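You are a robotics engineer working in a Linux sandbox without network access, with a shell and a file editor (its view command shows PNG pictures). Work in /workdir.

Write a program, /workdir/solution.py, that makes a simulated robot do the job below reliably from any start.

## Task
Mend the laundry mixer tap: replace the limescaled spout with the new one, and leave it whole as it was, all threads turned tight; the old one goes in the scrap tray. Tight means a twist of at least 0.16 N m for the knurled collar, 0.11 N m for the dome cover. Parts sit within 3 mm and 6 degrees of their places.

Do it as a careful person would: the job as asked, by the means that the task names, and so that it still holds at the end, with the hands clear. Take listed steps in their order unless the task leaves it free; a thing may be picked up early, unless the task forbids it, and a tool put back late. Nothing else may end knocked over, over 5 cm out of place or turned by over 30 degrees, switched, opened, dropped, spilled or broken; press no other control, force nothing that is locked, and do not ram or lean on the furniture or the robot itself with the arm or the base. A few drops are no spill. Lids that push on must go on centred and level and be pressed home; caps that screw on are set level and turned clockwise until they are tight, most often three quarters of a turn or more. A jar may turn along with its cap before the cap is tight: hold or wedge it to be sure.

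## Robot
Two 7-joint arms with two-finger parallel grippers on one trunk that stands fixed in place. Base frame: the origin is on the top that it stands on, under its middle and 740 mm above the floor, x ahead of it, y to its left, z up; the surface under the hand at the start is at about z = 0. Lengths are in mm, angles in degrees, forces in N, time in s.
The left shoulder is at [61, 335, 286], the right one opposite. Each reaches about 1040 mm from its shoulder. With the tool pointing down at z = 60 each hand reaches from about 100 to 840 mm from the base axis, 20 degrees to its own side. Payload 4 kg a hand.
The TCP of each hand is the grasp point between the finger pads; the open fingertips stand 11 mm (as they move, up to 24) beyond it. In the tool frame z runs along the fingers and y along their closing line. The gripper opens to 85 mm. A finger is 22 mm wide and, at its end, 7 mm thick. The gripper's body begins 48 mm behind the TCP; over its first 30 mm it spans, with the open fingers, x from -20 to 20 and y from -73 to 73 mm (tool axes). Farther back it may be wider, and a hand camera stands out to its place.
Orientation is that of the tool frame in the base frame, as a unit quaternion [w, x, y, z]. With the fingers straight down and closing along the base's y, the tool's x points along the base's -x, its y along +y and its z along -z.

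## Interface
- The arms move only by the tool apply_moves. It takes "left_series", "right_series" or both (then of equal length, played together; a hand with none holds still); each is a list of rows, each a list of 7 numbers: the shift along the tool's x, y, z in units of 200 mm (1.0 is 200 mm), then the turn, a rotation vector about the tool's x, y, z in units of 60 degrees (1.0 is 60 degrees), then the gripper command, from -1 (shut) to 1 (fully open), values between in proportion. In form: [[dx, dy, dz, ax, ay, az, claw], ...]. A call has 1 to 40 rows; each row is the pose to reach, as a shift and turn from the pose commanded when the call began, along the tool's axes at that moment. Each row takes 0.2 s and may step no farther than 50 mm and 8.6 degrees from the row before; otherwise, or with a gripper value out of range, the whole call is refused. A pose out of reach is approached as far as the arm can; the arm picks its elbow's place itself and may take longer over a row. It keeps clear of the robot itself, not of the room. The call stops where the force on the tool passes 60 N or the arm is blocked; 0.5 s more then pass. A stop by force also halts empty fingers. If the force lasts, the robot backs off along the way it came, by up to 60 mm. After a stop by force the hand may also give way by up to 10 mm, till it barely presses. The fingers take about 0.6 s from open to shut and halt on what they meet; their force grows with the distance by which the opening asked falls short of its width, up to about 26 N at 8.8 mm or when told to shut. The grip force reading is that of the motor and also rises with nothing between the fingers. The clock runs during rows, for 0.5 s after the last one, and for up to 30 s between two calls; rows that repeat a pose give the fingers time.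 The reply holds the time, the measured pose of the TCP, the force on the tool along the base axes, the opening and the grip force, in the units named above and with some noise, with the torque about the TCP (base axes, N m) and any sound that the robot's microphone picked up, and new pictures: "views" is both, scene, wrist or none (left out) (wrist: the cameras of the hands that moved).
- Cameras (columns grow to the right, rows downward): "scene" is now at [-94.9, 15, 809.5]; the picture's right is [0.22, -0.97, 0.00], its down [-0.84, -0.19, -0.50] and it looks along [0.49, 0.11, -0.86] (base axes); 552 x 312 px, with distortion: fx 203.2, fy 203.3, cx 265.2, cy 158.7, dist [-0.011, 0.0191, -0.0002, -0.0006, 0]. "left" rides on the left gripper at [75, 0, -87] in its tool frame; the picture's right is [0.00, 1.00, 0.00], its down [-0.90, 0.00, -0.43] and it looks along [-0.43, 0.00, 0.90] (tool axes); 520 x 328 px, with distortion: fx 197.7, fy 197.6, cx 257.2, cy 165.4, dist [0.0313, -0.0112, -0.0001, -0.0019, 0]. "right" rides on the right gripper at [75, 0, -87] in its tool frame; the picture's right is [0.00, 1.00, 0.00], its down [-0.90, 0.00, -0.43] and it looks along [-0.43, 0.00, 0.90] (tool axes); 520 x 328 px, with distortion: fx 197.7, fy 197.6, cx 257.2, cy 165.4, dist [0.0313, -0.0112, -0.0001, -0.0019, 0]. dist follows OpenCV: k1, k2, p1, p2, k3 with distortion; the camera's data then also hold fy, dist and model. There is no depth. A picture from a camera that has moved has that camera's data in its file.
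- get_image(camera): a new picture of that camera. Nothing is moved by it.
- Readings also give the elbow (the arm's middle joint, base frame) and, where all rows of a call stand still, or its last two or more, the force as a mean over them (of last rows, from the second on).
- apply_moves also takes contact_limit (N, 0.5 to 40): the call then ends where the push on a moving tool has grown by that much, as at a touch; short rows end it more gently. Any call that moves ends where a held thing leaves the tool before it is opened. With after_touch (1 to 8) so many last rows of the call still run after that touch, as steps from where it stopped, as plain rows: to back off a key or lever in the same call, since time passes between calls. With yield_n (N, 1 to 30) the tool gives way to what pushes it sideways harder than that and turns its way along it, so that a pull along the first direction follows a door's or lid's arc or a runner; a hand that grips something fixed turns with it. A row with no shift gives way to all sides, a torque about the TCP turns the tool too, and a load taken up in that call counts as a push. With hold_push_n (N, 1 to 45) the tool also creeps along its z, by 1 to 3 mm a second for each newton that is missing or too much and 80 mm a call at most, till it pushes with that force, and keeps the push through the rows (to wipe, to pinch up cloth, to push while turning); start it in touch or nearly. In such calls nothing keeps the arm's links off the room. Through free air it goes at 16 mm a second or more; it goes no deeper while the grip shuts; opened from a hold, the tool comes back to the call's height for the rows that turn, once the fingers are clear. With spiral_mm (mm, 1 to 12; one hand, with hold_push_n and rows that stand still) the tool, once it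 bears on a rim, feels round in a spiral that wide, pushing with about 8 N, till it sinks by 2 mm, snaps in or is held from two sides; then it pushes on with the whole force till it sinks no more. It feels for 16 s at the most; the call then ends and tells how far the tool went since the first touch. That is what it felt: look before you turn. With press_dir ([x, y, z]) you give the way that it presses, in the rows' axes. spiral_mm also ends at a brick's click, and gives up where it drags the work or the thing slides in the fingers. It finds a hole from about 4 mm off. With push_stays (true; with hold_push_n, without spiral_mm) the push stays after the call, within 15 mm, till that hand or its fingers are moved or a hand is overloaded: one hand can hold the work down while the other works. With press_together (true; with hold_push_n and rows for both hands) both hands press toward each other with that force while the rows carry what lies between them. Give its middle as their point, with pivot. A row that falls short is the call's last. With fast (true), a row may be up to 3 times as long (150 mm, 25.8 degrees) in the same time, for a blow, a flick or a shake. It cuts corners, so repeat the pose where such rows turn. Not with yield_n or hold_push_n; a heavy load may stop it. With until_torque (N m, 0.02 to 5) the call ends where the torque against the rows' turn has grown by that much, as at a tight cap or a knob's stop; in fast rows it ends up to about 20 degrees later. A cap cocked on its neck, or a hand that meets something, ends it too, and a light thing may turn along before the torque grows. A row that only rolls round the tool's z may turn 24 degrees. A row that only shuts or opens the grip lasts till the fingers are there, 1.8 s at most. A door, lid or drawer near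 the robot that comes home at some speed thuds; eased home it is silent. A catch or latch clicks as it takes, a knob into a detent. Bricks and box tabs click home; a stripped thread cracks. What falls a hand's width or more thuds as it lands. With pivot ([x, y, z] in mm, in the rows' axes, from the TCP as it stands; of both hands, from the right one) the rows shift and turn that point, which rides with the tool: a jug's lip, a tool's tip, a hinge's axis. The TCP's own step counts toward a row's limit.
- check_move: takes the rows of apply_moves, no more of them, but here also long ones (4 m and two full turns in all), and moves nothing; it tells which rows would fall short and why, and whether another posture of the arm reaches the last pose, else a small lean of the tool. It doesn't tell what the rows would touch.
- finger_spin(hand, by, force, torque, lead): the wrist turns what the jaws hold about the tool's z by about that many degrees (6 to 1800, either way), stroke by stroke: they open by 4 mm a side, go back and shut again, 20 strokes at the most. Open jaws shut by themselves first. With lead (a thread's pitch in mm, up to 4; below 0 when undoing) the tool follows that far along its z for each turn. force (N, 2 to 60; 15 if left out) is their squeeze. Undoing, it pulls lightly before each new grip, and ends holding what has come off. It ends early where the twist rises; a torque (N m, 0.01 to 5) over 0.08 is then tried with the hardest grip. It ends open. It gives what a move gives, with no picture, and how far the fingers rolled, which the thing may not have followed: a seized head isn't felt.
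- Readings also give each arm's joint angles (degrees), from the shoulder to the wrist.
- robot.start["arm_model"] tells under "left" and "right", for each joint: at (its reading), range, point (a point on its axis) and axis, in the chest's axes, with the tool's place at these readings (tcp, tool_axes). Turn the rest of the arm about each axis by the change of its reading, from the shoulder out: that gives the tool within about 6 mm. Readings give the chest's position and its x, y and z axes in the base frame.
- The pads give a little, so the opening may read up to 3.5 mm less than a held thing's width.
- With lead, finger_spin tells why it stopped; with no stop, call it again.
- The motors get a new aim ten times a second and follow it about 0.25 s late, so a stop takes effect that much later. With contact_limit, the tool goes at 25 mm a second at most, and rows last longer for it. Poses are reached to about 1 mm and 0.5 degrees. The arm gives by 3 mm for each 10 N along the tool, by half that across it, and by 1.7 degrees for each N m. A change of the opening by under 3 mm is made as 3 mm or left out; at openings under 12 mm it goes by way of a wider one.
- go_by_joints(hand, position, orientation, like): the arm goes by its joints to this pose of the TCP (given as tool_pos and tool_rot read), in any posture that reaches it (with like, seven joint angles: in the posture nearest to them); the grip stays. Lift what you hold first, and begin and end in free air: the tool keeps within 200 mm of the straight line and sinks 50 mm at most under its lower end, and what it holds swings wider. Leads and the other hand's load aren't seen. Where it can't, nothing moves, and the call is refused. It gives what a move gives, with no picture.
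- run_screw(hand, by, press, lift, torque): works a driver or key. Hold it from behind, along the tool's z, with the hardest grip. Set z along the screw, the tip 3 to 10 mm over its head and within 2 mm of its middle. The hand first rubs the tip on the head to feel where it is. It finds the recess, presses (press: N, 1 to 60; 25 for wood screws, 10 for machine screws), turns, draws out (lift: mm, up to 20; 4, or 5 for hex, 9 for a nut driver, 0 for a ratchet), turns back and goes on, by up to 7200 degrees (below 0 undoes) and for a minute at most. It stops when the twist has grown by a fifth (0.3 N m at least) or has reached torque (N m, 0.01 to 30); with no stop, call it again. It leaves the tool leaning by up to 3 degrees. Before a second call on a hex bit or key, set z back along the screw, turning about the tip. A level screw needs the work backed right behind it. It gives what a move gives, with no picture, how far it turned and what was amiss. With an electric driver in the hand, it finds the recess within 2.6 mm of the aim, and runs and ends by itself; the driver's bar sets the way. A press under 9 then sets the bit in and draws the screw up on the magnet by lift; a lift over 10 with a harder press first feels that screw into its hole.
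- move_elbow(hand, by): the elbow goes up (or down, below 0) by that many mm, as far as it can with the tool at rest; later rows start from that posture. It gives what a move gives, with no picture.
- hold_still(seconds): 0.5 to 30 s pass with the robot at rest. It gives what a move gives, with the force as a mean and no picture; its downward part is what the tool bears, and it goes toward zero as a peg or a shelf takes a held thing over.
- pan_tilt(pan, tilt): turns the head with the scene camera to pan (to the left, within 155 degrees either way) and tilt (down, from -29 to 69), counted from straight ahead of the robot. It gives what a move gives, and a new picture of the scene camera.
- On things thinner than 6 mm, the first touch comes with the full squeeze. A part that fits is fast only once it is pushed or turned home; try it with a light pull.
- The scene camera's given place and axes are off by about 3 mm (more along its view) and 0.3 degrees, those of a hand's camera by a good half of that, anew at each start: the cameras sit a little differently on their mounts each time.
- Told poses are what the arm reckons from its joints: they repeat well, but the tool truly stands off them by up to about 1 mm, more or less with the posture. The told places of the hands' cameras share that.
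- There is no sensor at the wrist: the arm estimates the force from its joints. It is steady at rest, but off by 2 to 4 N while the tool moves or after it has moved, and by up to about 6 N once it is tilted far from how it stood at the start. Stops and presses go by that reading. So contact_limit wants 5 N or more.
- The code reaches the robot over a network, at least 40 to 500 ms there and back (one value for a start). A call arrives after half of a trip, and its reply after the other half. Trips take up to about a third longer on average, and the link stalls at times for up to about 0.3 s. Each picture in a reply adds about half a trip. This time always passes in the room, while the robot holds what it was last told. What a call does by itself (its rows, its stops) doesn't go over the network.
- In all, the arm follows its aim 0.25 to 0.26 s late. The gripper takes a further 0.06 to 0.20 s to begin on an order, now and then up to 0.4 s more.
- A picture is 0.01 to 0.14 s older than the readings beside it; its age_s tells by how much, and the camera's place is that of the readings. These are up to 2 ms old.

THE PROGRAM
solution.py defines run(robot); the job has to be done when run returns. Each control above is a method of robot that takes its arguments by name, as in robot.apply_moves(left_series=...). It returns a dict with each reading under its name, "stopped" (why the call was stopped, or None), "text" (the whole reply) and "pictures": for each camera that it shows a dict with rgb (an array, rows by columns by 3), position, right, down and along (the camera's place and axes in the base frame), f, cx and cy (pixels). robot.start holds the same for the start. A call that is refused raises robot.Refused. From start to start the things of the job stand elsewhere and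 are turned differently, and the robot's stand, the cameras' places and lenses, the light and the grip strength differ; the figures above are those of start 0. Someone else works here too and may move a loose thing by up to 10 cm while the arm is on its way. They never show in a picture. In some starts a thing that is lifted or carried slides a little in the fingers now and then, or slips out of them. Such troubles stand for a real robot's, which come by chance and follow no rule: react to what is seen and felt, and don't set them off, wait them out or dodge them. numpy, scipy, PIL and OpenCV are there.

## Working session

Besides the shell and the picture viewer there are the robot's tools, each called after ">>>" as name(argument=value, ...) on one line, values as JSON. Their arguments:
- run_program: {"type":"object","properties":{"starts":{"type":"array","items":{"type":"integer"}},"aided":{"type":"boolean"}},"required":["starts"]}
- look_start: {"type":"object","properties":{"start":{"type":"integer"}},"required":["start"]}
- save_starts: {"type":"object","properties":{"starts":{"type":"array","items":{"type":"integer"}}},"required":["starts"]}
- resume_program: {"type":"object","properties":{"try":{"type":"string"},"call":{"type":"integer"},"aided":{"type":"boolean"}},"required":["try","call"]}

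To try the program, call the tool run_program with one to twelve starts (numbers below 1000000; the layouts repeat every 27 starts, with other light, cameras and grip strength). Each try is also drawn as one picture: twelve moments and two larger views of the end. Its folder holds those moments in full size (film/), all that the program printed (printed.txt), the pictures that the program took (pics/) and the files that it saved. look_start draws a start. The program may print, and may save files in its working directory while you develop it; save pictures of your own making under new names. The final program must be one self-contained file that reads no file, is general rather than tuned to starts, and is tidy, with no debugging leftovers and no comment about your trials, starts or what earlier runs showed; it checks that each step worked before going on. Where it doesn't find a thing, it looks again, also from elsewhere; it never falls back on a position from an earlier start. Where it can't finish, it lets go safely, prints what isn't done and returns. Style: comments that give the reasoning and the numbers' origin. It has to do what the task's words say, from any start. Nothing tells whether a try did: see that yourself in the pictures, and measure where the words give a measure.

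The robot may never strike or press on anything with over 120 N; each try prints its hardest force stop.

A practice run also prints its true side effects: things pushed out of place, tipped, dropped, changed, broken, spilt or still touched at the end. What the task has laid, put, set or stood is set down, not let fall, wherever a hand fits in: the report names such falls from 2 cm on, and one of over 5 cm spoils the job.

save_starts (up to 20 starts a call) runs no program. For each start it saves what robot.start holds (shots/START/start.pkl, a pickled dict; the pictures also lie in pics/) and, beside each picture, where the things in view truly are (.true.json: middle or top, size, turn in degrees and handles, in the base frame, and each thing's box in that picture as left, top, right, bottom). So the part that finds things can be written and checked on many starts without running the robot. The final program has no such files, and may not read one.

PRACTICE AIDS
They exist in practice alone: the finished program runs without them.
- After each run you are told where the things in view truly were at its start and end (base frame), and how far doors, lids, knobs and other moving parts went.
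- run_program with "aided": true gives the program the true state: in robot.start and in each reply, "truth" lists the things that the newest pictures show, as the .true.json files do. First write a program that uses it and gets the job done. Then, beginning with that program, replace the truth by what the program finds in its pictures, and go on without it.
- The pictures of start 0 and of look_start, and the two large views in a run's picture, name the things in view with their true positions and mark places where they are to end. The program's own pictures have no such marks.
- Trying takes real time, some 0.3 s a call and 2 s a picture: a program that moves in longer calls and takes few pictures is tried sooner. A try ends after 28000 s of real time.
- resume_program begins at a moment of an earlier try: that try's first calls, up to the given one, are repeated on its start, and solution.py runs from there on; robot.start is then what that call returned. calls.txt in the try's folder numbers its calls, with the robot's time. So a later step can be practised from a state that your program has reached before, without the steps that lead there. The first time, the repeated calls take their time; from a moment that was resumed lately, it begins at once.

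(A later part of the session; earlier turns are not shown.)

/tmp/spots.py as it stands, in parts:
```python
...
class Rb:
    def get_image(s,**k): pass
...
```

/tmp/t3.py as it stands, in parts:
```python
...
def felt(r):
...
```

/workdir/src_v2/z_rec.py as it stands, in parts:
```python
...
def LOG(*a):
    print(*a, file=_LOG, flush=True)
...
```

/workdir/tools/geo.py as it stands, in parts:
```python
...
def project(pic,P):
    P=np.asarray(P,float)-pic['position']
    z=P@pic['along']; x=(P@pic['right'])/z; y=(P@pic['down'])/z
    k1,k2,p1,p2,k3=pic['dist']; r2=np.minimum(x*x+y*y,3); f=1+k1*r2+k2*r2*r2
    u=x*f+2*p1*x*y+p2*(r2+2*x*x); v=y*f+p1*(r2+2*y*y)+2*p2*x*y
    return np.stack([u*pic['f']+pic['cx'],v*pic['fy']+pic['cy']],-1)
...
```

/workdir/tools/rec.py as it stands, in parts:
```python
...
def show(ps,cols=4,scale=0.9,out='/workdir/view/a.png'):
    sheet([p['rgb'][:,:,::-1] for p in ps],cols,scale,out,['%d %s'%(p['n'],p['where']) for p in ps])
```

```bash
cd /workdir && cat > src/a_head.py <<'E'
"""Mend the laundry mixer tap.

The tap is a stack on one upright axis: from the top a snap-on handle, a screwed dome cover, a
screwed collar, a loose glide ring and the spout's sleeve. The program takes the four small parts
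off and lays them on free spots, puts the old spout in the tray, slides the new one on, and builds
the stack up again. Things are found by matching their outlines to edges in the pictures; heights
and tightness are felt. Whatever slips out of the fingers is sought, set upright and taken again.

Lengths are in mm, angles in degrees, forces in N. The table top is z = 0. Sizes of the tap and its
parts are measured on the things themselves; those of the robot come from its description.
"""
import functools
from dataclasses import dataclass

import cv2
import numpy as np
from scipy.spatial.transform import Rotation

UP = np.array([0.0, 0.0, 1.0])
CAMERA_OFFSET = 75.0    # of a hand's camera, along the tool's x
WRIST = 310.0           # from the TCP back to the wrist joint, by the arm's model
PLATE_TOP = 50.0        # the tap stands in the middle of a plate of 150 x 210
SLEEVE_ON_TAP = 78.5    # height of a seated spout's lower rim
SLEEVE_ON_STAND = 20.0
STEM_TOP = 189.0        # the square stem is the top of the bare tap
TRAY_FLOOR = 4.0        # the tray is 270 x 160 with walls 28 high
PITCH = 1.3             # of both threads
CLEAR_Z = 250.0         # a TCP this high has its fingertips above the handle, which ends at 210
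LOOK_Z = 300.0          # and this high above the standing leaflet, which ends at 265
SLIDE = 9.0             # how far a thing may have slid in the fingers and still count as seated


class Trouble(Exception):
    """A step did not work."""


class Lost(Trouble):
    """A thing is no longer where it was, and has to be sought round the given place."""

    def __init__(self, text, near):
        super().__init__(text)
        self.near = near


# ---------------------------------------------------------------- geometry

def wrap(angle):
    return (angle + 180.0) % 360.0 - 180.0


def along(heading):
    a = np.radians(heading)
    return np.array([np.cos(a), np.sin(a), 0.0])


def heading_of(v):
    return float(np.degrees(np.arctan2(v[1], v[0])))


def at(xy, z):
    return np.array([xy[0], xy[1], z], float)


def apart(a, b):
    """Distance as seen from above."""
    return np.linalg.norm((a - b)[..., :2], axis=-1)


def best(options):
    """The option whose first item, its merit, is highest."""
    return max(options, key=lambda option: option[0])


def turned(rotvec):
    return Rotation.from_rotvec(rotvec, degrees=True).as_matrix()


def rotvec_of(R):
    return Rotation.from_matrix(R).as_rotvec(degrees=True)


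def tip_length(opening):
    """How far the fingertips stand beyond the TCP: they swing on links of 57 mm, from 11 when open to 24."""
    return np.sqrt(57.15 ** 2 - (opening / 2 - 5.3) ** 2) - 32.2


@dataclass
class Pose:
    p: np.ndarray
    R: np.ndarray

    @staticmethod
    def level(p, heading=0.0):
        return Pose(np.asarray(p, float), turned(heading * UP))

    def __matmul__(self, other):
        return Pose(self.p + self.R @ other.p, self.R @ other.R)

    def inverse(self):
        return Pose(-self.R.T @ self.p, self.R.T)

    def place(self, points):
        return self.p + np.asarray(points, float) @ self.R.T

    def raised_to(self, z):
        return Pose(at(self.p, z), self.R)

    def shifted(self, by):
        return Pose(self.p + by, self.R)

    def spun(self, angle):
        """Turned on the spot about the vertical."""
        return Pose(self.p, turned(angle * UP) @ self.R)

    @property
    def heading(self):
        return heading_of(self.R[:, 0])

    @property
    def tilt(self):
        return float(np.degrees(np.arccos(np.clip(self.R[2, 2], -1, 1))))

    @property
    def rest(self):
        """Height and attitude alone, without place and heading."""
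        return Pose(self.p * UP, self.spun(-self.heading).R)


def flat(z):
    return Pose.level(z * UP)


def tool_axes(heading, lean=(0, 0, 0)):
    """The tool pointing down with its camera toward the heading, then leaned by a rotation vector."""
    x = along(heading)
    return np.column_stack([x, np.cross(-UP, x), -UP]) @ turned(lean)


def heading_and_lean(R):
    """The inverse of tool_axes."""
    axis = np.cross(-UP, R[:, 2])
    size = np.linalg.norm(axis)
    lean = axis / max(size, 1e-9) * np.degrees(np.arctan2(size, -R[2, 2]))
    upright = turned(-lean) @ R
    return heading_of(upright[:, 0]), upright.T @ lean


def hand(p, heading, lean=(0, 0, 0)):
    return Pose(np.asarray(p, float), tool_axes(heading, lean))


def camera_over(p, z, heading):
    """The tool pose that has the camera straight above p, where a wrong height does not shift what it sees."""
    return hand(at(p, z) - CAMERA_OFFSET * along(heading), heading)


E
cat > src/b_view.py <<'E'
# ---------------------------------------------------------------- pictures

# Brightness, red over green and green over blue. On logarithms the last two hardly change in a shadow.
CHANNELS = np.float32([[1 / 3, 1.5, 0], [1 / 3, -1.5, 1.5], [1 / 3, 0, -1.5]])


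class View:
    """A picture with its camera. The mount corrects the camera's told place: a shift and a turn in its own axes."""

    def __init__(self, picture, opening=None, mount=(0.0,) * 6):
        self.picture, self.mount = picture, np.asarray(mount)
        self.axes = np.array([picture["right"], picture["down"], picture["along"]], float)
        self.position = np.array(picture["position"], float)
        self.rgb = cv2.GaussianBlur(np.asarray(picture["rgb"], np.float32), (0, 0), 0.7)
        self.plain = (self.rgb + 15) @ CHANNELS     # 15 grey levels keep the grain of dark areas from counting
        self.colour = np.log(self.rgb + 15) @ CHANNELS
        self.clear = np.zeros(self.rgb.shape[:2], np.float32)
        self.clear[3:-3, 3:-3] = 1
        if opening is not None:     # a hand's camera has the fingers and the palm in the lower half of its picture
            rows, columns = np.indices(self.clear.shape)
            beside = abs(columns - picture["cx"]) > 0.75 * opening - 2
            self.clear[(rows > picture["cy"] + 18) & beside | (rows > picture["cy"] + 115)] = 0

    def project(self, points, mount=None):
        """Array indices (column, row) of points; the told centre counts from a pixel's corner, hence the 0.5."""
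        mount = self.mount if mount is None else mount
        local = ((points - self.position) @ self.axes.T - mount[:3]) @ turned(mount[3:])
        x, y = np.moveaxis(local[..., :2] / np.maximum(local[..., 2:], 1.0), -1, 0)
        pic = self.picture
        k1, k2, p1, p2, k3 = pic.get("dist", np.zeros(5))
        r2 = np.minimum(x * x + y * y, 3.0)     # beyond the picture's corners the polynomial would fold back
        radial = 1 + r2 * (k1 + r2 * (k2 + r2 * k3))
        u = x * radial + 2 * p1 * x * y + p2 * (r2 + 2 * x * x)
        v = y * radial + 2 * p2 * x * y + p1 * (r2 + 2 * y * y)
        return np.stack([u * pic["f"] + pic["cx"], v * pic.get("fy", pic["f"]) + pic["cy"]], -1) - 0.5

    @staticmethod
    def read(image, pixels):
        where = np.clip(np.atleast_3d(pixels.T).T, -9, 9999).astype(np.float32)
        values = cv2.remap(image, where, None, cv2.INTER_LINEAR)
        return values.reshape(pixels.shape[:-1] + image.shape[2:])

    def sees(self, pixels):
        return self.read(self.clear, pixels) > 0.99


class Chart:
    """A level square grid on which pictures are laid, so that shapes at its height have their true size."""

    def __init__(self, centre, radius, cell):
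        self.cell, self.half = cell, int(radius / cell)
        steps = cell * np.arange(-self.half, self.half + 1)
        self.points = at(centre, 0) + np.stack(np.meshgrid(steps, steps, [0.0], indexing="ij"), -1)[:, :, 0]

    def lay(self, view, image, z):
        pixels = view.project(self.points + z * UP)
        return view.read(image, pixels), view.sees(pixels)

    def blend(self, views, image_of, z):
        laid = [self.lay(view, image_of(view), z) for view in views]
        return sum(values * seen for values, seen in laid) / np.maximum(sum(seen for _, seen in laid), 1)

    def edges(self, views, z):
        """Edges as complex numbers of twice their direction, so that light on dark counts like dark on light.

        A step of 5 % a cell counts half and no step more than 1: chrome's highlights must not outweigh its rim.
        """
        total, count = 0j, 0
        for view in views:
            colour, seen = self.lay(view, view.colour, z)
            dx, dy = (cv2.Sobel(colour, cv2.CV_32F, *order) / 8 for order in ((0, 1), (1, 0)))
            slope = dx + 1j * dy
            seen = cv2.erode(seen.astype(np.uint8), np.ones((3, 3)))
            total = total + seen * (slope ** 2).sum(-1) / ((abs(slope) ** 2).sum(-1) + 0.05 ** 2)
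            count = count + seen
        return (total / np.maximum(count, 1)).astype(np.complex64)

    def peaks(self, scores, headings, count):
        """The best places, at least 20 mm apart, in one chart of scores for each heading."""
        top, which = scores.max(0), scores.argmax(0)
        for _ in range(count):
            index = np.unravel_index(top.argmax(), top.shape)
            yield float(top[index]), Pose.level(self.points[index], headings[which[index]])
            top = np.where(apart(self.points, self.points[index]) < 20, -1.0, top)

    def box_means(self, values, length, width, heading):
        reach = int(np.hypot(length, width) / 2 / self.cell) + 1
        x, y = self.cell * (np.indices((2 * reach + 1,) * 2) - reach)
        c, s, _ = along(heading)
        inside = np.minimum(length / 2 - abs(c * x + s * y), width / 2 - abs(c * y - s * x))
        box = np.clip(inside / self.cell + 0.5, 0, 1)
        return cv2.filter2D(values.astype(np.float32), -1, box / box.sum(), borderType=cv2.BORDER_CONSTANT)


# An outline is a function of the eye's place in a thing's own frame. It gives the edges that show
# from there as an array of samples, each a point and the edge's direction at it.

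def rim(radius, z, count=40):
    outward = np.array([along(a) for a in np.arange(count) * 360 / count])
    return np.stack([radius * outward + z * UP, np.cross(UP, outward)], 1)


def facing(samples, eye):
    """Which samples of a rim lie on the side of its wall that is turned to the eye."""
    points = samples[:, 0, :2]
    return points @ eye[:2] > (points ** 2).sum(1)


def line(a, b, count):
    a, b = np.array(a, float), np.array(b, float)
    points = a + np.outer((np.arange(count) + 0.5) / count, b - a)
    return np.stack([points, np.tile((b - a) / np.linalg.norm(b - a), (count, 1))], 1)


def oblong(half_x, half_y, z, count, trim=0):
    corners = [(half_x * x, half_y * y, z) for x, y in ((1, 1), (-1, 1), (-1, -1), (1, -1))]
    return np.concatenate([line(corners[k - 1], corners[k], count)[trim:count - trim] for k in range(4)])


def rod(a, b, radii, eye, count):
    """The two sides of a rod; radii is one number, or one for each axis if the rod is flat."""
    axis = line(a, b, count)
    side = np.cross(axis[:, 1], eye - axis[:, 0]) * radii
    side = radii * side / np.linalg.norm(side, axis=1, keepdims=True)
    return np.concatenate([axis + sign * np.stack([side, 0 * side], 1) for sign in (1, -1)])


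def band(outer, inner, height, eye):
    """A matt ring from above: where a wall shows, the edge against the ground is at its foot."""
    outside, inside = rim(outer, height), rim(inner, height)
    outside[facing(outside, eye), 0, 2] = 0
    inside[~facing(inside, eye), 0, 2] = 0
    return np.concatenate([outside, inside])


def drum(radius, height, eye):
    """A cylinder from its side."""
    rims = np.concatenate([rim(radius, 0), rim(radius, height)])
    return np.concatenate([rims[facing(rims, eye)], rod((0, 0, 0), (0, 0, height), radius, eye, int(height / 5))])


def search(views, outline, centre, radius, rests, headings=(0,), cell=2.0, count=1):
    """Try an outline at every place round the centre, in each rest and heading; the best (score, pose) come first.

    Each sample reads the edges on a chart at its own height, so views from different places only
    agree on a pose whose height is right. A score of 1 means a clear edge at every sample.
    """
    shapes = [outline(rest.inverse().place(1e4 * UP)) @ rest.R.T + [rest.p, 0 * UP] for rest in rests]
    extent = max(apart(samples[:, 0], 0).max() for samples in shapes)
    chart, inner = Chart(centre, radius + extent + 2 * cell, cell), Chart(centre, radius, cell)
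    edges_at = functools.cache(lambda z: chart.edges(views, z))
    size, found = 2 * inner.half + 1, []
    for rest, samples in zip(rests, shapes):
        scores = np.zeros((len(headings), size, size), np.float32)
        for score, heading in zip(scores, headings):
            points, tangents = np.moveaxis(samples @ turned(heading * UP).T, 1, 0)
            corners = np.round(points[:, :2] / cell).astype(int) + chart.half - inner.half
            levels = 2 * cell * np.round(points[:, 2] / (2 * cell))
            weights = -(tangents[:, 0] - 1j * tangents[:, 1]) ** 2
            for (i, j), z, weight in zip(corners, levels, (weights / abs(weights).sum()).astype(np.complex64)):
                score += (edges_at(z)[i:i + size, j:j + size] * weight).real
        found += [(score, pose @ rest) for score, pose in inner.peaks(scores, headings, count)]
    return sorted(found, key=lambda option: -option[0])


def fit(views, outline, pose, spread, mount_spread=(0,) * 6, reaches=(3, 2, 1.5, 1.5)):
    """Draw an outline onto the nearest edges, to a fraction of a pixel.

    The spreads tell how far the pose (shift and turn, base axes) and the camera's mount may be off;
    0 holds a value. In each round the edges are sought within one of the reaches (pixels). Gives the
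    pose, its support (the share of samples that end on an edge) and the change of the mount.
    """
    sigma = np.r_[spread, mount_spread].astype(float)
    free = np.flatnonzero(sigma)

    def posed(x):
        return Pose(pose.p + x[:3], turned(x[3:6]) @ pose.R)

    def pixels(view, x, points):
        return view.project(posed(x).place(points), view.mount + x[6:])

    x = np.zeros(12)
    for reach in reaches:
        rows, misses, strengths = [], [], []
        for view in views:
            points, tangents = np.moveaxis(outline(posed(x).inverse().place(view.position)), 1, 0)
            here = pixels(view, x, points)
            normal = (pixels(view, x, points + tangents) - here) @ [[0, 1], [-1, 0]]
            normal /= np.maximum(np.linalg.norm(normal, axis=1, keepdims=True), 1e-9)
            offsets = np.arange(-reach, reach + 0.01, 0.125)
            probes = here[:, None] + offsets[:, None] * normal[:, None]
            half = 0.6 * normal[:, None]
            before, after = view.read(view.plain, probes - half), view.read(view.plain, probes + half)
            step = np.linalg.norm(after - before, axis=-1) / np.maximum(after[..., :1].mean(1), 15)
            peak = (step * np.exp(-0.5 * (offsets / (1.5 * reach)) ** 2)).argmax(1)
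            strength = step[np.arange(len(peak)), peak] * (abs(offsets[peak]) < reach)
            slopes = [((pixels(view, x + 0.1 * np.eye(12)[k], points) - here) * normal).sum(1) / 0.1 for k in free]
            seen = view.sees(here)
            rows.append(np.transpose(slopes)[seen])
            misses.append(offsets[peak][seen])
            strengths.append(strength[seen])
        J, miss, strength = map(np.concatenate, (rows, misses, strengths))
        trust = strength ** 2 / (strength ** 2 + 0.08 ** 2)     # wood grain makes steps of well under 8 %
        prior, change = 1 / sigma[free] ** 2, np.zeros(len(free))
        for _ in range(5):      # least squares in which samples that caught a foreign edge lose their weight
            weight = trust / (1 + ((miss - J @ change) / (0.4 * reach)) ** 2)
            change = np.linalg.solve((J.T * weight) @ J + np.diag(prior), (J.T * weight) @ miss - prior * x[free])
        x[free] += change
    support = (trust * (abs(miss - J @ change) < 1.0)).sum() / max(len(miss), 20)
    return posed(x), float(support), x[6:]


E
cat > src/b_things.py <<'E'
# ---------------------------------------------------------------- the things
# A part's own frame has its origin in the middle of its lower rim and x along its lever or tube.
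# Upright chrome walls mirror the table and show no edge, so chrome outlines keep to the faces' rims.

def steep(eye):
    """Whether the eye sees a face of the thing rather than its side."""
    return abs(eye[2]) > 0.7 * np.hypot(eye[0], eye[1])


def plate_outline(_eye):
    return oblong(74.7, 104.7, PLATE_TOP, 30)


def screwed_plate_outline(eye):
    screws = [rim(3.7, PLATE_TOP + 0.5, 12) + [[x, y, 0], 0 * UP] for x in (-55, 55) for y in (-75, 75)]
    return np.concatenate([plate_outline(eye), *screws])


def stem_outline(_eye):
    return oblong(4.5, 4.5, STEM_TOP, 8, trim=1)


def sleeve_outline(eye):
    if not steep(eye):
        return drum(23.8, 52, eye)
    near = 52 * (eye[2] > 0)
    return np.concatenate([rim(23.8, near), rim(20.2, near)])


def tube_outline(eye, radius=8.7):
    """The tube is 21 thick, but in chrome only 17.4 of that show."""
    return rod((35, 0, 31.4), (140, 0, 63.5), radius, eye, 30)


def spout_outline(eye, radius=8.7):
    outlet = [] if steep(eye) else [rod((160, 0, 58), (169, 0, 34), radius, eye, 5)]
    return np.concatenate([sleeve_outline(eye), tube_outline(eye, radius), *outlet])


def handle_outline(eye):
    """The hub has a red and a blue dot on its top and the square socket below."""
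    lever = rod((25, 0, 23.5), (97, 0, 37.5), np.array([2.5, 8.3, 2.5]), eye, 18)
    if not steep(eye):
        return np.concatenate([drum(22.5, 26, eye), lever])
    end = line((98, -7, 38.5), (98, 7, 38.5), 6)
    if eye[2] < 0:
        return np.concatenate([rim(22.5, 0), oblong(4.8, 4.8, 0, 3), lever, end])
    dots = [rim(2.7, 27, 8) + [[6.3, y, 0], 0 * UP] for y in (-5.1, 5.1)]
    return np.concatenate([rim(22, 23)[3:-2], *dots, lever, end])


def dome_outline(eye):
    if not steep(eye):
        return drum(24, 13, eye)
    return np.concatenate([rim(23, 11), rim(12, 18)] if eye[2] > 0 else [rim(24, 0), rim(19.5, 0), rim(12, 18)])


def collar_outline(eye):
    return band(23.7, 19.5, 12, eye)


def ring_outline(eye):
    return band(25, 20.5, 8, eye)


def tube_grip(roll):
    """A spout's tube taken 65 mm out, near the centre of mass, with the camera over the sleeve.

    The tube is round, so the hand may roll about it to gain reach. It lies 9 mm beyond the TCP, on the pads.
    """
    R = tool_axes(180) @ turned(roll * np.array([0.956, 0.0, 0.292]))
    return Pose(np.array([65.0, 0.0, 40.5]) - 9 * R[:, 2], R)


@dataclass(eq=False)
class Thing:
    name: str
    outline: object
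    grip: Pose          # the tool's pose in the thing's frame when it is taken for work
    width: float        # between the pads in that grip
    length: float       # how far its lever or tube stands out; 0 if it is round
    height: float
    lies: tuple         # pitch and roll of the ways it can lie on a flat top, the upright one first
    pinch: tuple        # a place for the fingers that leaves room for the other hand's grip
    seat: float         # height of its lower rim on the tap
    turns: int = 0      # of its thread

    @property
    def grip_z(self):
        return self.grip.p[2]

    def depth(self, R):
        """How far its lowest point is below its origin in this attitude."""
        return -(self.outline(R.T @ [0, 1e4, 0])[:, 0] @ R[2]).min()

    def rests(self, grounds=(0,), leans=(0,)):
        """Its lies on grounds of these heights, and with one end raised or lowered by these angles."""
        attitudes = [turned([0, pitch + lean, 0]) @ turned([roll, 0, 0]) for pitch, roll in self.lies for lean in leans]
        return [Pose((z + self.depth(R)) * UP, R) for R in attitudes for z in grounds]

    def headings(self, leaning=False):
        return np.arange(0, 360, 5 if self.length else 45 if leaning else 360)


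def small_part(name, outline, width, height, margin, seat, turns=0, lies=((0, 0),)):
    """A round part is taken by its wall, with the fingertips a margin above its lower rim and what lies below."""
    grip = hand((margin + tip_length(width)) * UP, 90)
    return Thing(name, outline, grip, width, 0, height, lies, (0, 0, height / 2), seat, turns)


def spout(name, radius):
    lies = ((12, 0), (5, 90), (5, -90), (-8, 180))
    outline = functools.partial(spout_outline, radius=radius)
    return Thing(name, outline, tube_grip(0), 21, 182, 78, lies, (112, 0, 55), SLEEVE_ON_TAP)


HANDLE = Thing("handle", handle_outline, hand((4 + tip_length(45)) * UP, 180), 45, 98, 40,
               lies=((0, 0), (8, 90), (8, -90), (-6, 180)), pinch=(58, 0, 30), seat=171)
DOME = small_part("dome cover", dome_outline, 48, 18, 2.0, seat=151, turns=2, lies=((0, 0), (0, 180)))
COLLAR = small_part("collar", collar_outline, 47, 12, 1.5, seat=139, turns=3)
RING = small_part("glide ring", ring_outline, 50, 8, 1.2, seat=130.5)
PARTS = (HANDLE, DOME, COLLAR, RING)
OLD_SPOUT, NEW_SPOUT = spout("old spout", 10.5), spout("new spout", 8.7)


def warmth(view):
    return view.colour[..., 1] + view.colour[..., 2]


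def redness(view):
    """1 on the tray, whose red over green is at least 0.75 where that of wood is below 0.55."""
    return np.clip((view.colour[..., 1] - 0.55 - 0.5 * view.colour[..., 2]) / 0.2, 0, 1)


def woodness(view):
    """1 on the table, which is the warmest large area whatever the light; grey things are 0.65 less warm."""
    table = np.percentile(warmth(view)[(view.clear > 0) & (redness(view) == 0) & (view.rgb[..., 0] > 60)], 90)
    share = 1 - (table - warmth(view)) / 0.65
    glare = np.clip((view.rgb[..., 0] - 235) / 15, 0, 1)      # sunlit wood burns out and loses its colour
    return np.maximum(np.clip((share - 0.35) / 0.3, 0, 1), glare) * (1 - redness(view))


def yellowness(view):
    return view.colour[..., 2]


def shown(views, image_of, pose, points):
    """The mean of an image at some points of a thing."""
    values = []
    for view in views:
        pixels = view.project(pose.place(points))
        values.append(view.read(image_of(view), pixels)[view.sees(pixels)])
    values = np.concatenate(values)
    return float(values.mean()) if len(values) else 0.0


def stands_out(views, pose, inside, around):
    """How well a grey thing with wood round it is seen here; this tells it from the leaflet's drawings."""
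    grey = 1 - shown(views, woodness, pose, inside) - shown(views, redness, pose, inside)
    return grey * shown(views, woodness, pose, around)


def is_brass(views, pose):
    """The collar is yellower than any ground, by 0.4 than wood; the other parts are less so or the same."""
    wall, ground = (shown(views, yellowness, pose, rim(radius, z)[:, 0]) for radius, z in ((21.6, 11), (36, 0)))
    return wall - ground > 0.15


# Each finder's bound lies about midway between the scores of the right thing and of a wrong one.

def find_plate(views):
    border = plate_outline(None)[:, 0]
    found = search(views, plate_outline, (400, 0), 450, [flat(0)], np.arange(0, 180, 4), cell=5.0, count=12)
    score, pose = best((score * stands_out(views, pose, border * [0.8, 0.85, 1], border * [1.25, 1.15, 1]), pose)
                       for score, pose in found)
    LOG('PLATE', round(score, 2), pose)
    return pose if score > 0.25 else None


def find_tray(views, centre, radius):
    chart, headings = Chart(centre, radius + 160, 4.0), np.arange(0, 180, 3)
    evidence = chart.blend(views, lambda view: redness(view) - woodness(view), 18)
    scores = np.array([chart.box_means(evidence, 270, 160, heading) for heading in headings])
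    score, pose = next(chart.peaks(scores, headings, 1))
    LOG('TRAY', round(score, 2), pose)
    return pose.raised_to(TRAY_FLOOR) if score > 0.45 else None


def find_stand(views, centre, radius):
    """The new spout on its wooden stand."""
    tube = line((40, 0, 43), (130, 0, 70), 10)[:, 0]
    board = np.concatenate([line((30, y, 0), (130, y, 0), 10)[:, 0] for y in (-30, 30)])
    found = search(views, spout_outline, centre, radius, [flat(SLEEVE_ON_STAND)], np.arange(0, 360, 4), 2.5, 6)
    score, pose = best((score * (0.4 + 0.6 * stands_out(views, pose, tube, board)), pose) for score, pose in found)
    LOG('SPOUT', round(score, 2), pose)
    return pose if score > 0.35 else None


def find_again(view, thing, pose):
    """The exact pose of a thing in a close picture, or None if it no longer lies within 10 mm of the given one."""
    headings = pose.heading + (np.arange(-6, 7, 2) if thing.length else np.zeros(1))
    _, pose = search([view], thing.outline, pose.p, 10, [pose.rest], headings, cell=1.0)[0]
    pose, support, _ = fit([view], thing.outline, pose, [2, 2, 0, 0, 0, 3 * bool(thing.length)])
    LOG('NADIR', thing.name, round(support, 2), pose)
    return pose if support > 0.38 else None


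E
cat > src/c_arm.py <<'E'
# ---------------------------------------------------------------- one arm

class Arm:
    """Moves in the base frame. The pose last commanded is kept as aim, heading and lean.

    The heading is not wrapped: the last joint turns 175 degrees either way from the bearing, the
    direction from the shoulder to the tool, so the way round to a new heading matters.
    """

    def __init__(self, robot, side):
        self.robot, self.side = robot, side
        self.sign = 1 if side == "left" else -1
        self.shoulder = np.array([61.0, 335.0 * self.sign, 286.0])
        self.holding = None                         # the opening at which it took what it holds
        self.mount, self.axis = np.zeros(6), None   # its camera's correction, and the tap's axis as it sees it
        self.read(robot.start)
        self.claw = min(1.0, self.opening / 42.5 - 1)
        self.take_bearings()

    def read(self, reply):
        def get(key):
            return np.array(reply[f"{self.side}_{key}"], float)

        w, x, y, z = get("tool_rot")
        self.R = Rotation.from_quat([x, y, z, w]).as_matrix()
        self.pos, self.force, self.moment = get("tool_pos"), get("ft_force"), get("moment")
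        self.joints, self.opening, self.text = get("joint angles"), float(get("opening")), reply["text"]

    def adopt(self):
        """Take the measured pose as the commanded one, as the robot does after a stop."""
        self.aim = self.pos.copy()
        heading, self.lean = heading_and_lean(self.R)
        self.heading += wrap(heading - self.heading)

    def take_bearings(self):
        self.heading = self.bearing(self.pos) - self.sign * self.joints[6]
        self.adopt()

    def check_hold(self):
        if self.holding and (self.opening < max(self.holding - 5, 1.5) or "left the tool" in self.text):
            self.holding = None
            raise Lost("it slipped out of the fingers", self.pos)

    @property
    def pose(self):
        return Pose(self.pos, self.R)

    def bearing(self, p):
        return heading_of(p - self.shoulder)

    def unwound(self, pose):
        heading, lean = heading_and_lean(pose.R)
        bearing = self.bearing(pose.p)
        return pose.p, bearing + wrap(heading - bearing), lean

    def strain(self, pose):
        """0 for an easy pose, infinite out of reach. The wrist gets from 245 to 730 mm away from the shoulder."""
        span = np.linalg.norm(pose.p - WRIST * pose.R[:, 2] - self.shoulder)
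        roll = abs(self.unwound(pose)[1] - self.bearing(pose.p))
        return abs(span - 480) / 240 + (roll / 160) ** 3 if 256 < span < 715 else np.inf

    def within_reach(self, p):
        """The nearest place at that height which a tool pointing down reaches, away from the arm's own foot."""
        farthest = np.sqrt(710 ** 2 - (p[2] + WRIST - self.shoulder[2]) ** 2)
        return at(self.shoulder, p[2]) + np.clip(apart(p, self.shoulder), 220, farthest) * along(self.bearing(p))

    def reaches(self, route):
        """Whether the robot itself says that it can follow these poses."""
        stations = [(self.aim, self.heading, self.lean)]
        for pose in route:
            last, goal = stations[-1], self.unwound(pose)
            n = int(abs(goal[1] - last[1]) // 60) + 1
            stations += [self._between(last, goal, k / n) for k in range(1, n + 1)]
        try:
            return "fall short" not in self.robot.check_move(**self._rows(stations[1:]))["text"]
        except self.robot.Refused:
            return False

    @staticmethod
    def _between(a, b, share):
        return tuple(u + share * (v - u) for u, v in zip(a, b))

    def _rows(self, stations):
        back = tool_axes(self.heading, self.lean).T
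        rows = [[*(back @ (p - self.aim) / 200), *(rotvec_of(back @ tool_axes(heading, lean)) / 60), self.claw]
                for p, heading, lean in stations]
        return {self.side + "_series": rows}

    def _play(self, stations, **options):
        reply = self.robot.apply_moves(**self._rows(stations), **options)
        self.read(reply)
        start, (self.aim, self.heading, self.lean) = self.aim, stations[-1]
        stop = reply["stopped"] or ("out of reach" if "out of reach" in self.text else None)
        way = self.aim - start
        if stop and "on the row's line" in self.text and way @ way > 0.01:
            self.aim = start + way * ((self.pos - start) @ way) / (way @ way)
        elif stop:
            self.adopt()
        self.check_hold()
        return stop

    def move(self, p=None, heading=None, lean=None, step=35.0, turn=8.0, **options):
        """A straight move in rows of at most step mm and turn degrees. Gives why it stopped early, or None."""
        start = (self.aim, self.heading, self.lean)
        goal = tuple(old if new is None else new for old, new in zip(start, (p, heading, lean)))
        angle = abs(goal[1] - self.heading) + np.linalg.norm(goal[2] - self.lean)
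        n = max(1, int(np.ceil(max(np.linalg.norm(goal[0] - self.aim) / step, angle / turn))))
        speeds = np.r_[0.3, 0.7, np.ones(n - 1), 0.7, 0.3] if step > 15 and n > 1 else np.ones(n)
        stations = [self._between(start, goal, share) for share in np.cumsum(speeds) / speeds.sum()]
        per_call = int(min(40, 170 * n / max(angle, 1.0)))      # a row's rotation vector has to stay under 180
        for k in range(0, len(stations), per_call):
            stop = self._play(stations[k:k + per_call], **options)
            if stop:
                return stop
        return None

    def go(self, pose):
        stop = self.move(*self.unwound(pose))
        if stop:
            raise Trouble(f"the {self.side} arm did not arrive: {stop}")
        self.aim = self.aim + 0.15 * (self.pos - self.aim)      # so that the kept aim cannot drift from the robot's

    def rise(self, z):
        """Straight up, and toward the shoulder only where the reach runs out."""
        for height in (min(z, 120), z):
            goal = at(self.aim, height)
            if not np.isfinite(self.strain(Pose(goal, self.R))):
                goal = self.within_reach(goal)
            elif height < z and np.isfinite(self.strain(Pose(at(goal, z), self.R))):
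                continue
            if self.aim[2] < height - 1 and self.move(goal):
                raise Trouble(f"the {self.side} arm could not rise")

    def lift_elbow(self):
        """The elbow sinks sideways as the wrist turns to and fro; high up it is clear of the room."""
        if abs(self.joints[2]) > 45:
            self.read(self.robot.move_elbow(hand=self.side, by=250))
            self.check_hold()

    def travel(self, pose, z=CLEAR_Z):
        """Up to z, across, and down to the pose."""
        self.rise(z)
        self.lift_elbow()
        self.go(pose.raised_to(max(z, pose.p[2])))
        self.lift_elbow()
        if pose.p[2] < z - 1:
            self.go(pose)

    def swing(self, pose):
        """By the joints, with the elbow up, for turns that the wrist could not follow in a straight move."""
        x, y, z, w = Rotation.from_matrix(pose.R).as_quat()
        like = [-self.sign * self.bearing(pose.p - WRIST * pose.R[:, 2]), 10, 0, 100, 0, 70, 0]
        self.read(self.robot.go_by_joints(hand=self.side, position=list(pose.p), orientation=[w, x, y, z], like=like))
        self.take_bearings()
        self.check_hold()

    def line_up(self, pose):
        """Come down the last 8 mm to a pose, taking out on the way what the arm stands off sideways."""
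        p, heading, lean = self.unwound(pose)
        self.move(p + 8 * UP, self.heading + wrap(heading - self.heading), lean, step=12)
        for above in (4.0, 0.0):
            self.move(p + above * UP - at(self.pos - self.aim, 0), step=12)

    def lower(self, z, step=2.0):
        """Down to z or till something bears, and gives the height. A brush stops a call too, so it tries again."""
        for _ in range(12):
            before = self.pos[2]
            if not self.move(at(self.aim, z), step=step, contact_limit=7) or before - self.pos[2] < 1:
                break
            step = min(step, 2.0)
        self.aim[2] = self.pos[2]
        return self.pos[2]

    def wriggle(self):
        """Feel round for the bore with a thing that bears on an edge."""
        self._play([(self.aim, self.heading, self.lean)] * 2, hold_push_n=10, spiral_mm=3,
                   press_dir=list(self.R.T @ -UP))
        self.adopt()

    def look(self):
        return View(self.robot.get_image(camera=self.side)["pictures"][self.side], self.opening, self.mount)

    def jaws(self, opening):
        self.holding = None
        self.claw = float(np.clip(opening / 42.5 - 1, -1, 1))
        self._play([(self.aim, self.heading, self.lean)])

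    def grasp(self, width, slack=3.5):
        """Shut the jaws, and tell whether they hold something that wide; the pads give by up to 3.5 mm."""
        self.jaws(0)
        self.holding = self.opening if abs(self.opening - width) < slack else None
        return bool(self.holding)


E
```

```text
(no output)
```

```bash
cd /workdir; ls src src_v2 tools; cat mk; wc -l src/*
```

```text
src:
a_head.py
b_things.py
b_view.py
c_arm.py
d_job.py
x_check.py
x_dev.py
x_drop.py
x_stubjob.py
x_torque.py
x_truth.py
z_rec.py

src_v2:
a_head.py
b_things.py
b_view.py
c_arm.py
d_job.py
x_check.py
x_dev.py
x_drop.py
x_stubjob.py
x_torque.py
x_truth.py
z_rec.py

tools:
base.py
data.py
ev
geo.py
lg
rec.py
show.py
sm
truth.py
#!/bin/bash
cd /workdir; cat src/a_head.py src/b_view.py src/b_things.py src/c_arm.py src/d_job.py src/z_rec.py src/x_dev.py "$@" > solution.py; python -c "
import ast;ast.parse(open('/workdir/solution.py').read())"; python -m pyflakes solution.py 2>/dev/null
  156 src/a_head.py
  207 src/b_things.py
  212 src/b_view.py
  194 src/c_arm.py
  440 src/d_job.py
   19 src/x_check.py
   26 src/x_dev.py
   29 src/x_drop.py
  142 src/x_stubjob.py
   21 src/x_torque.py
   60 src/x_truth.py
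   35 src/z_rec.py
 1541 total
```

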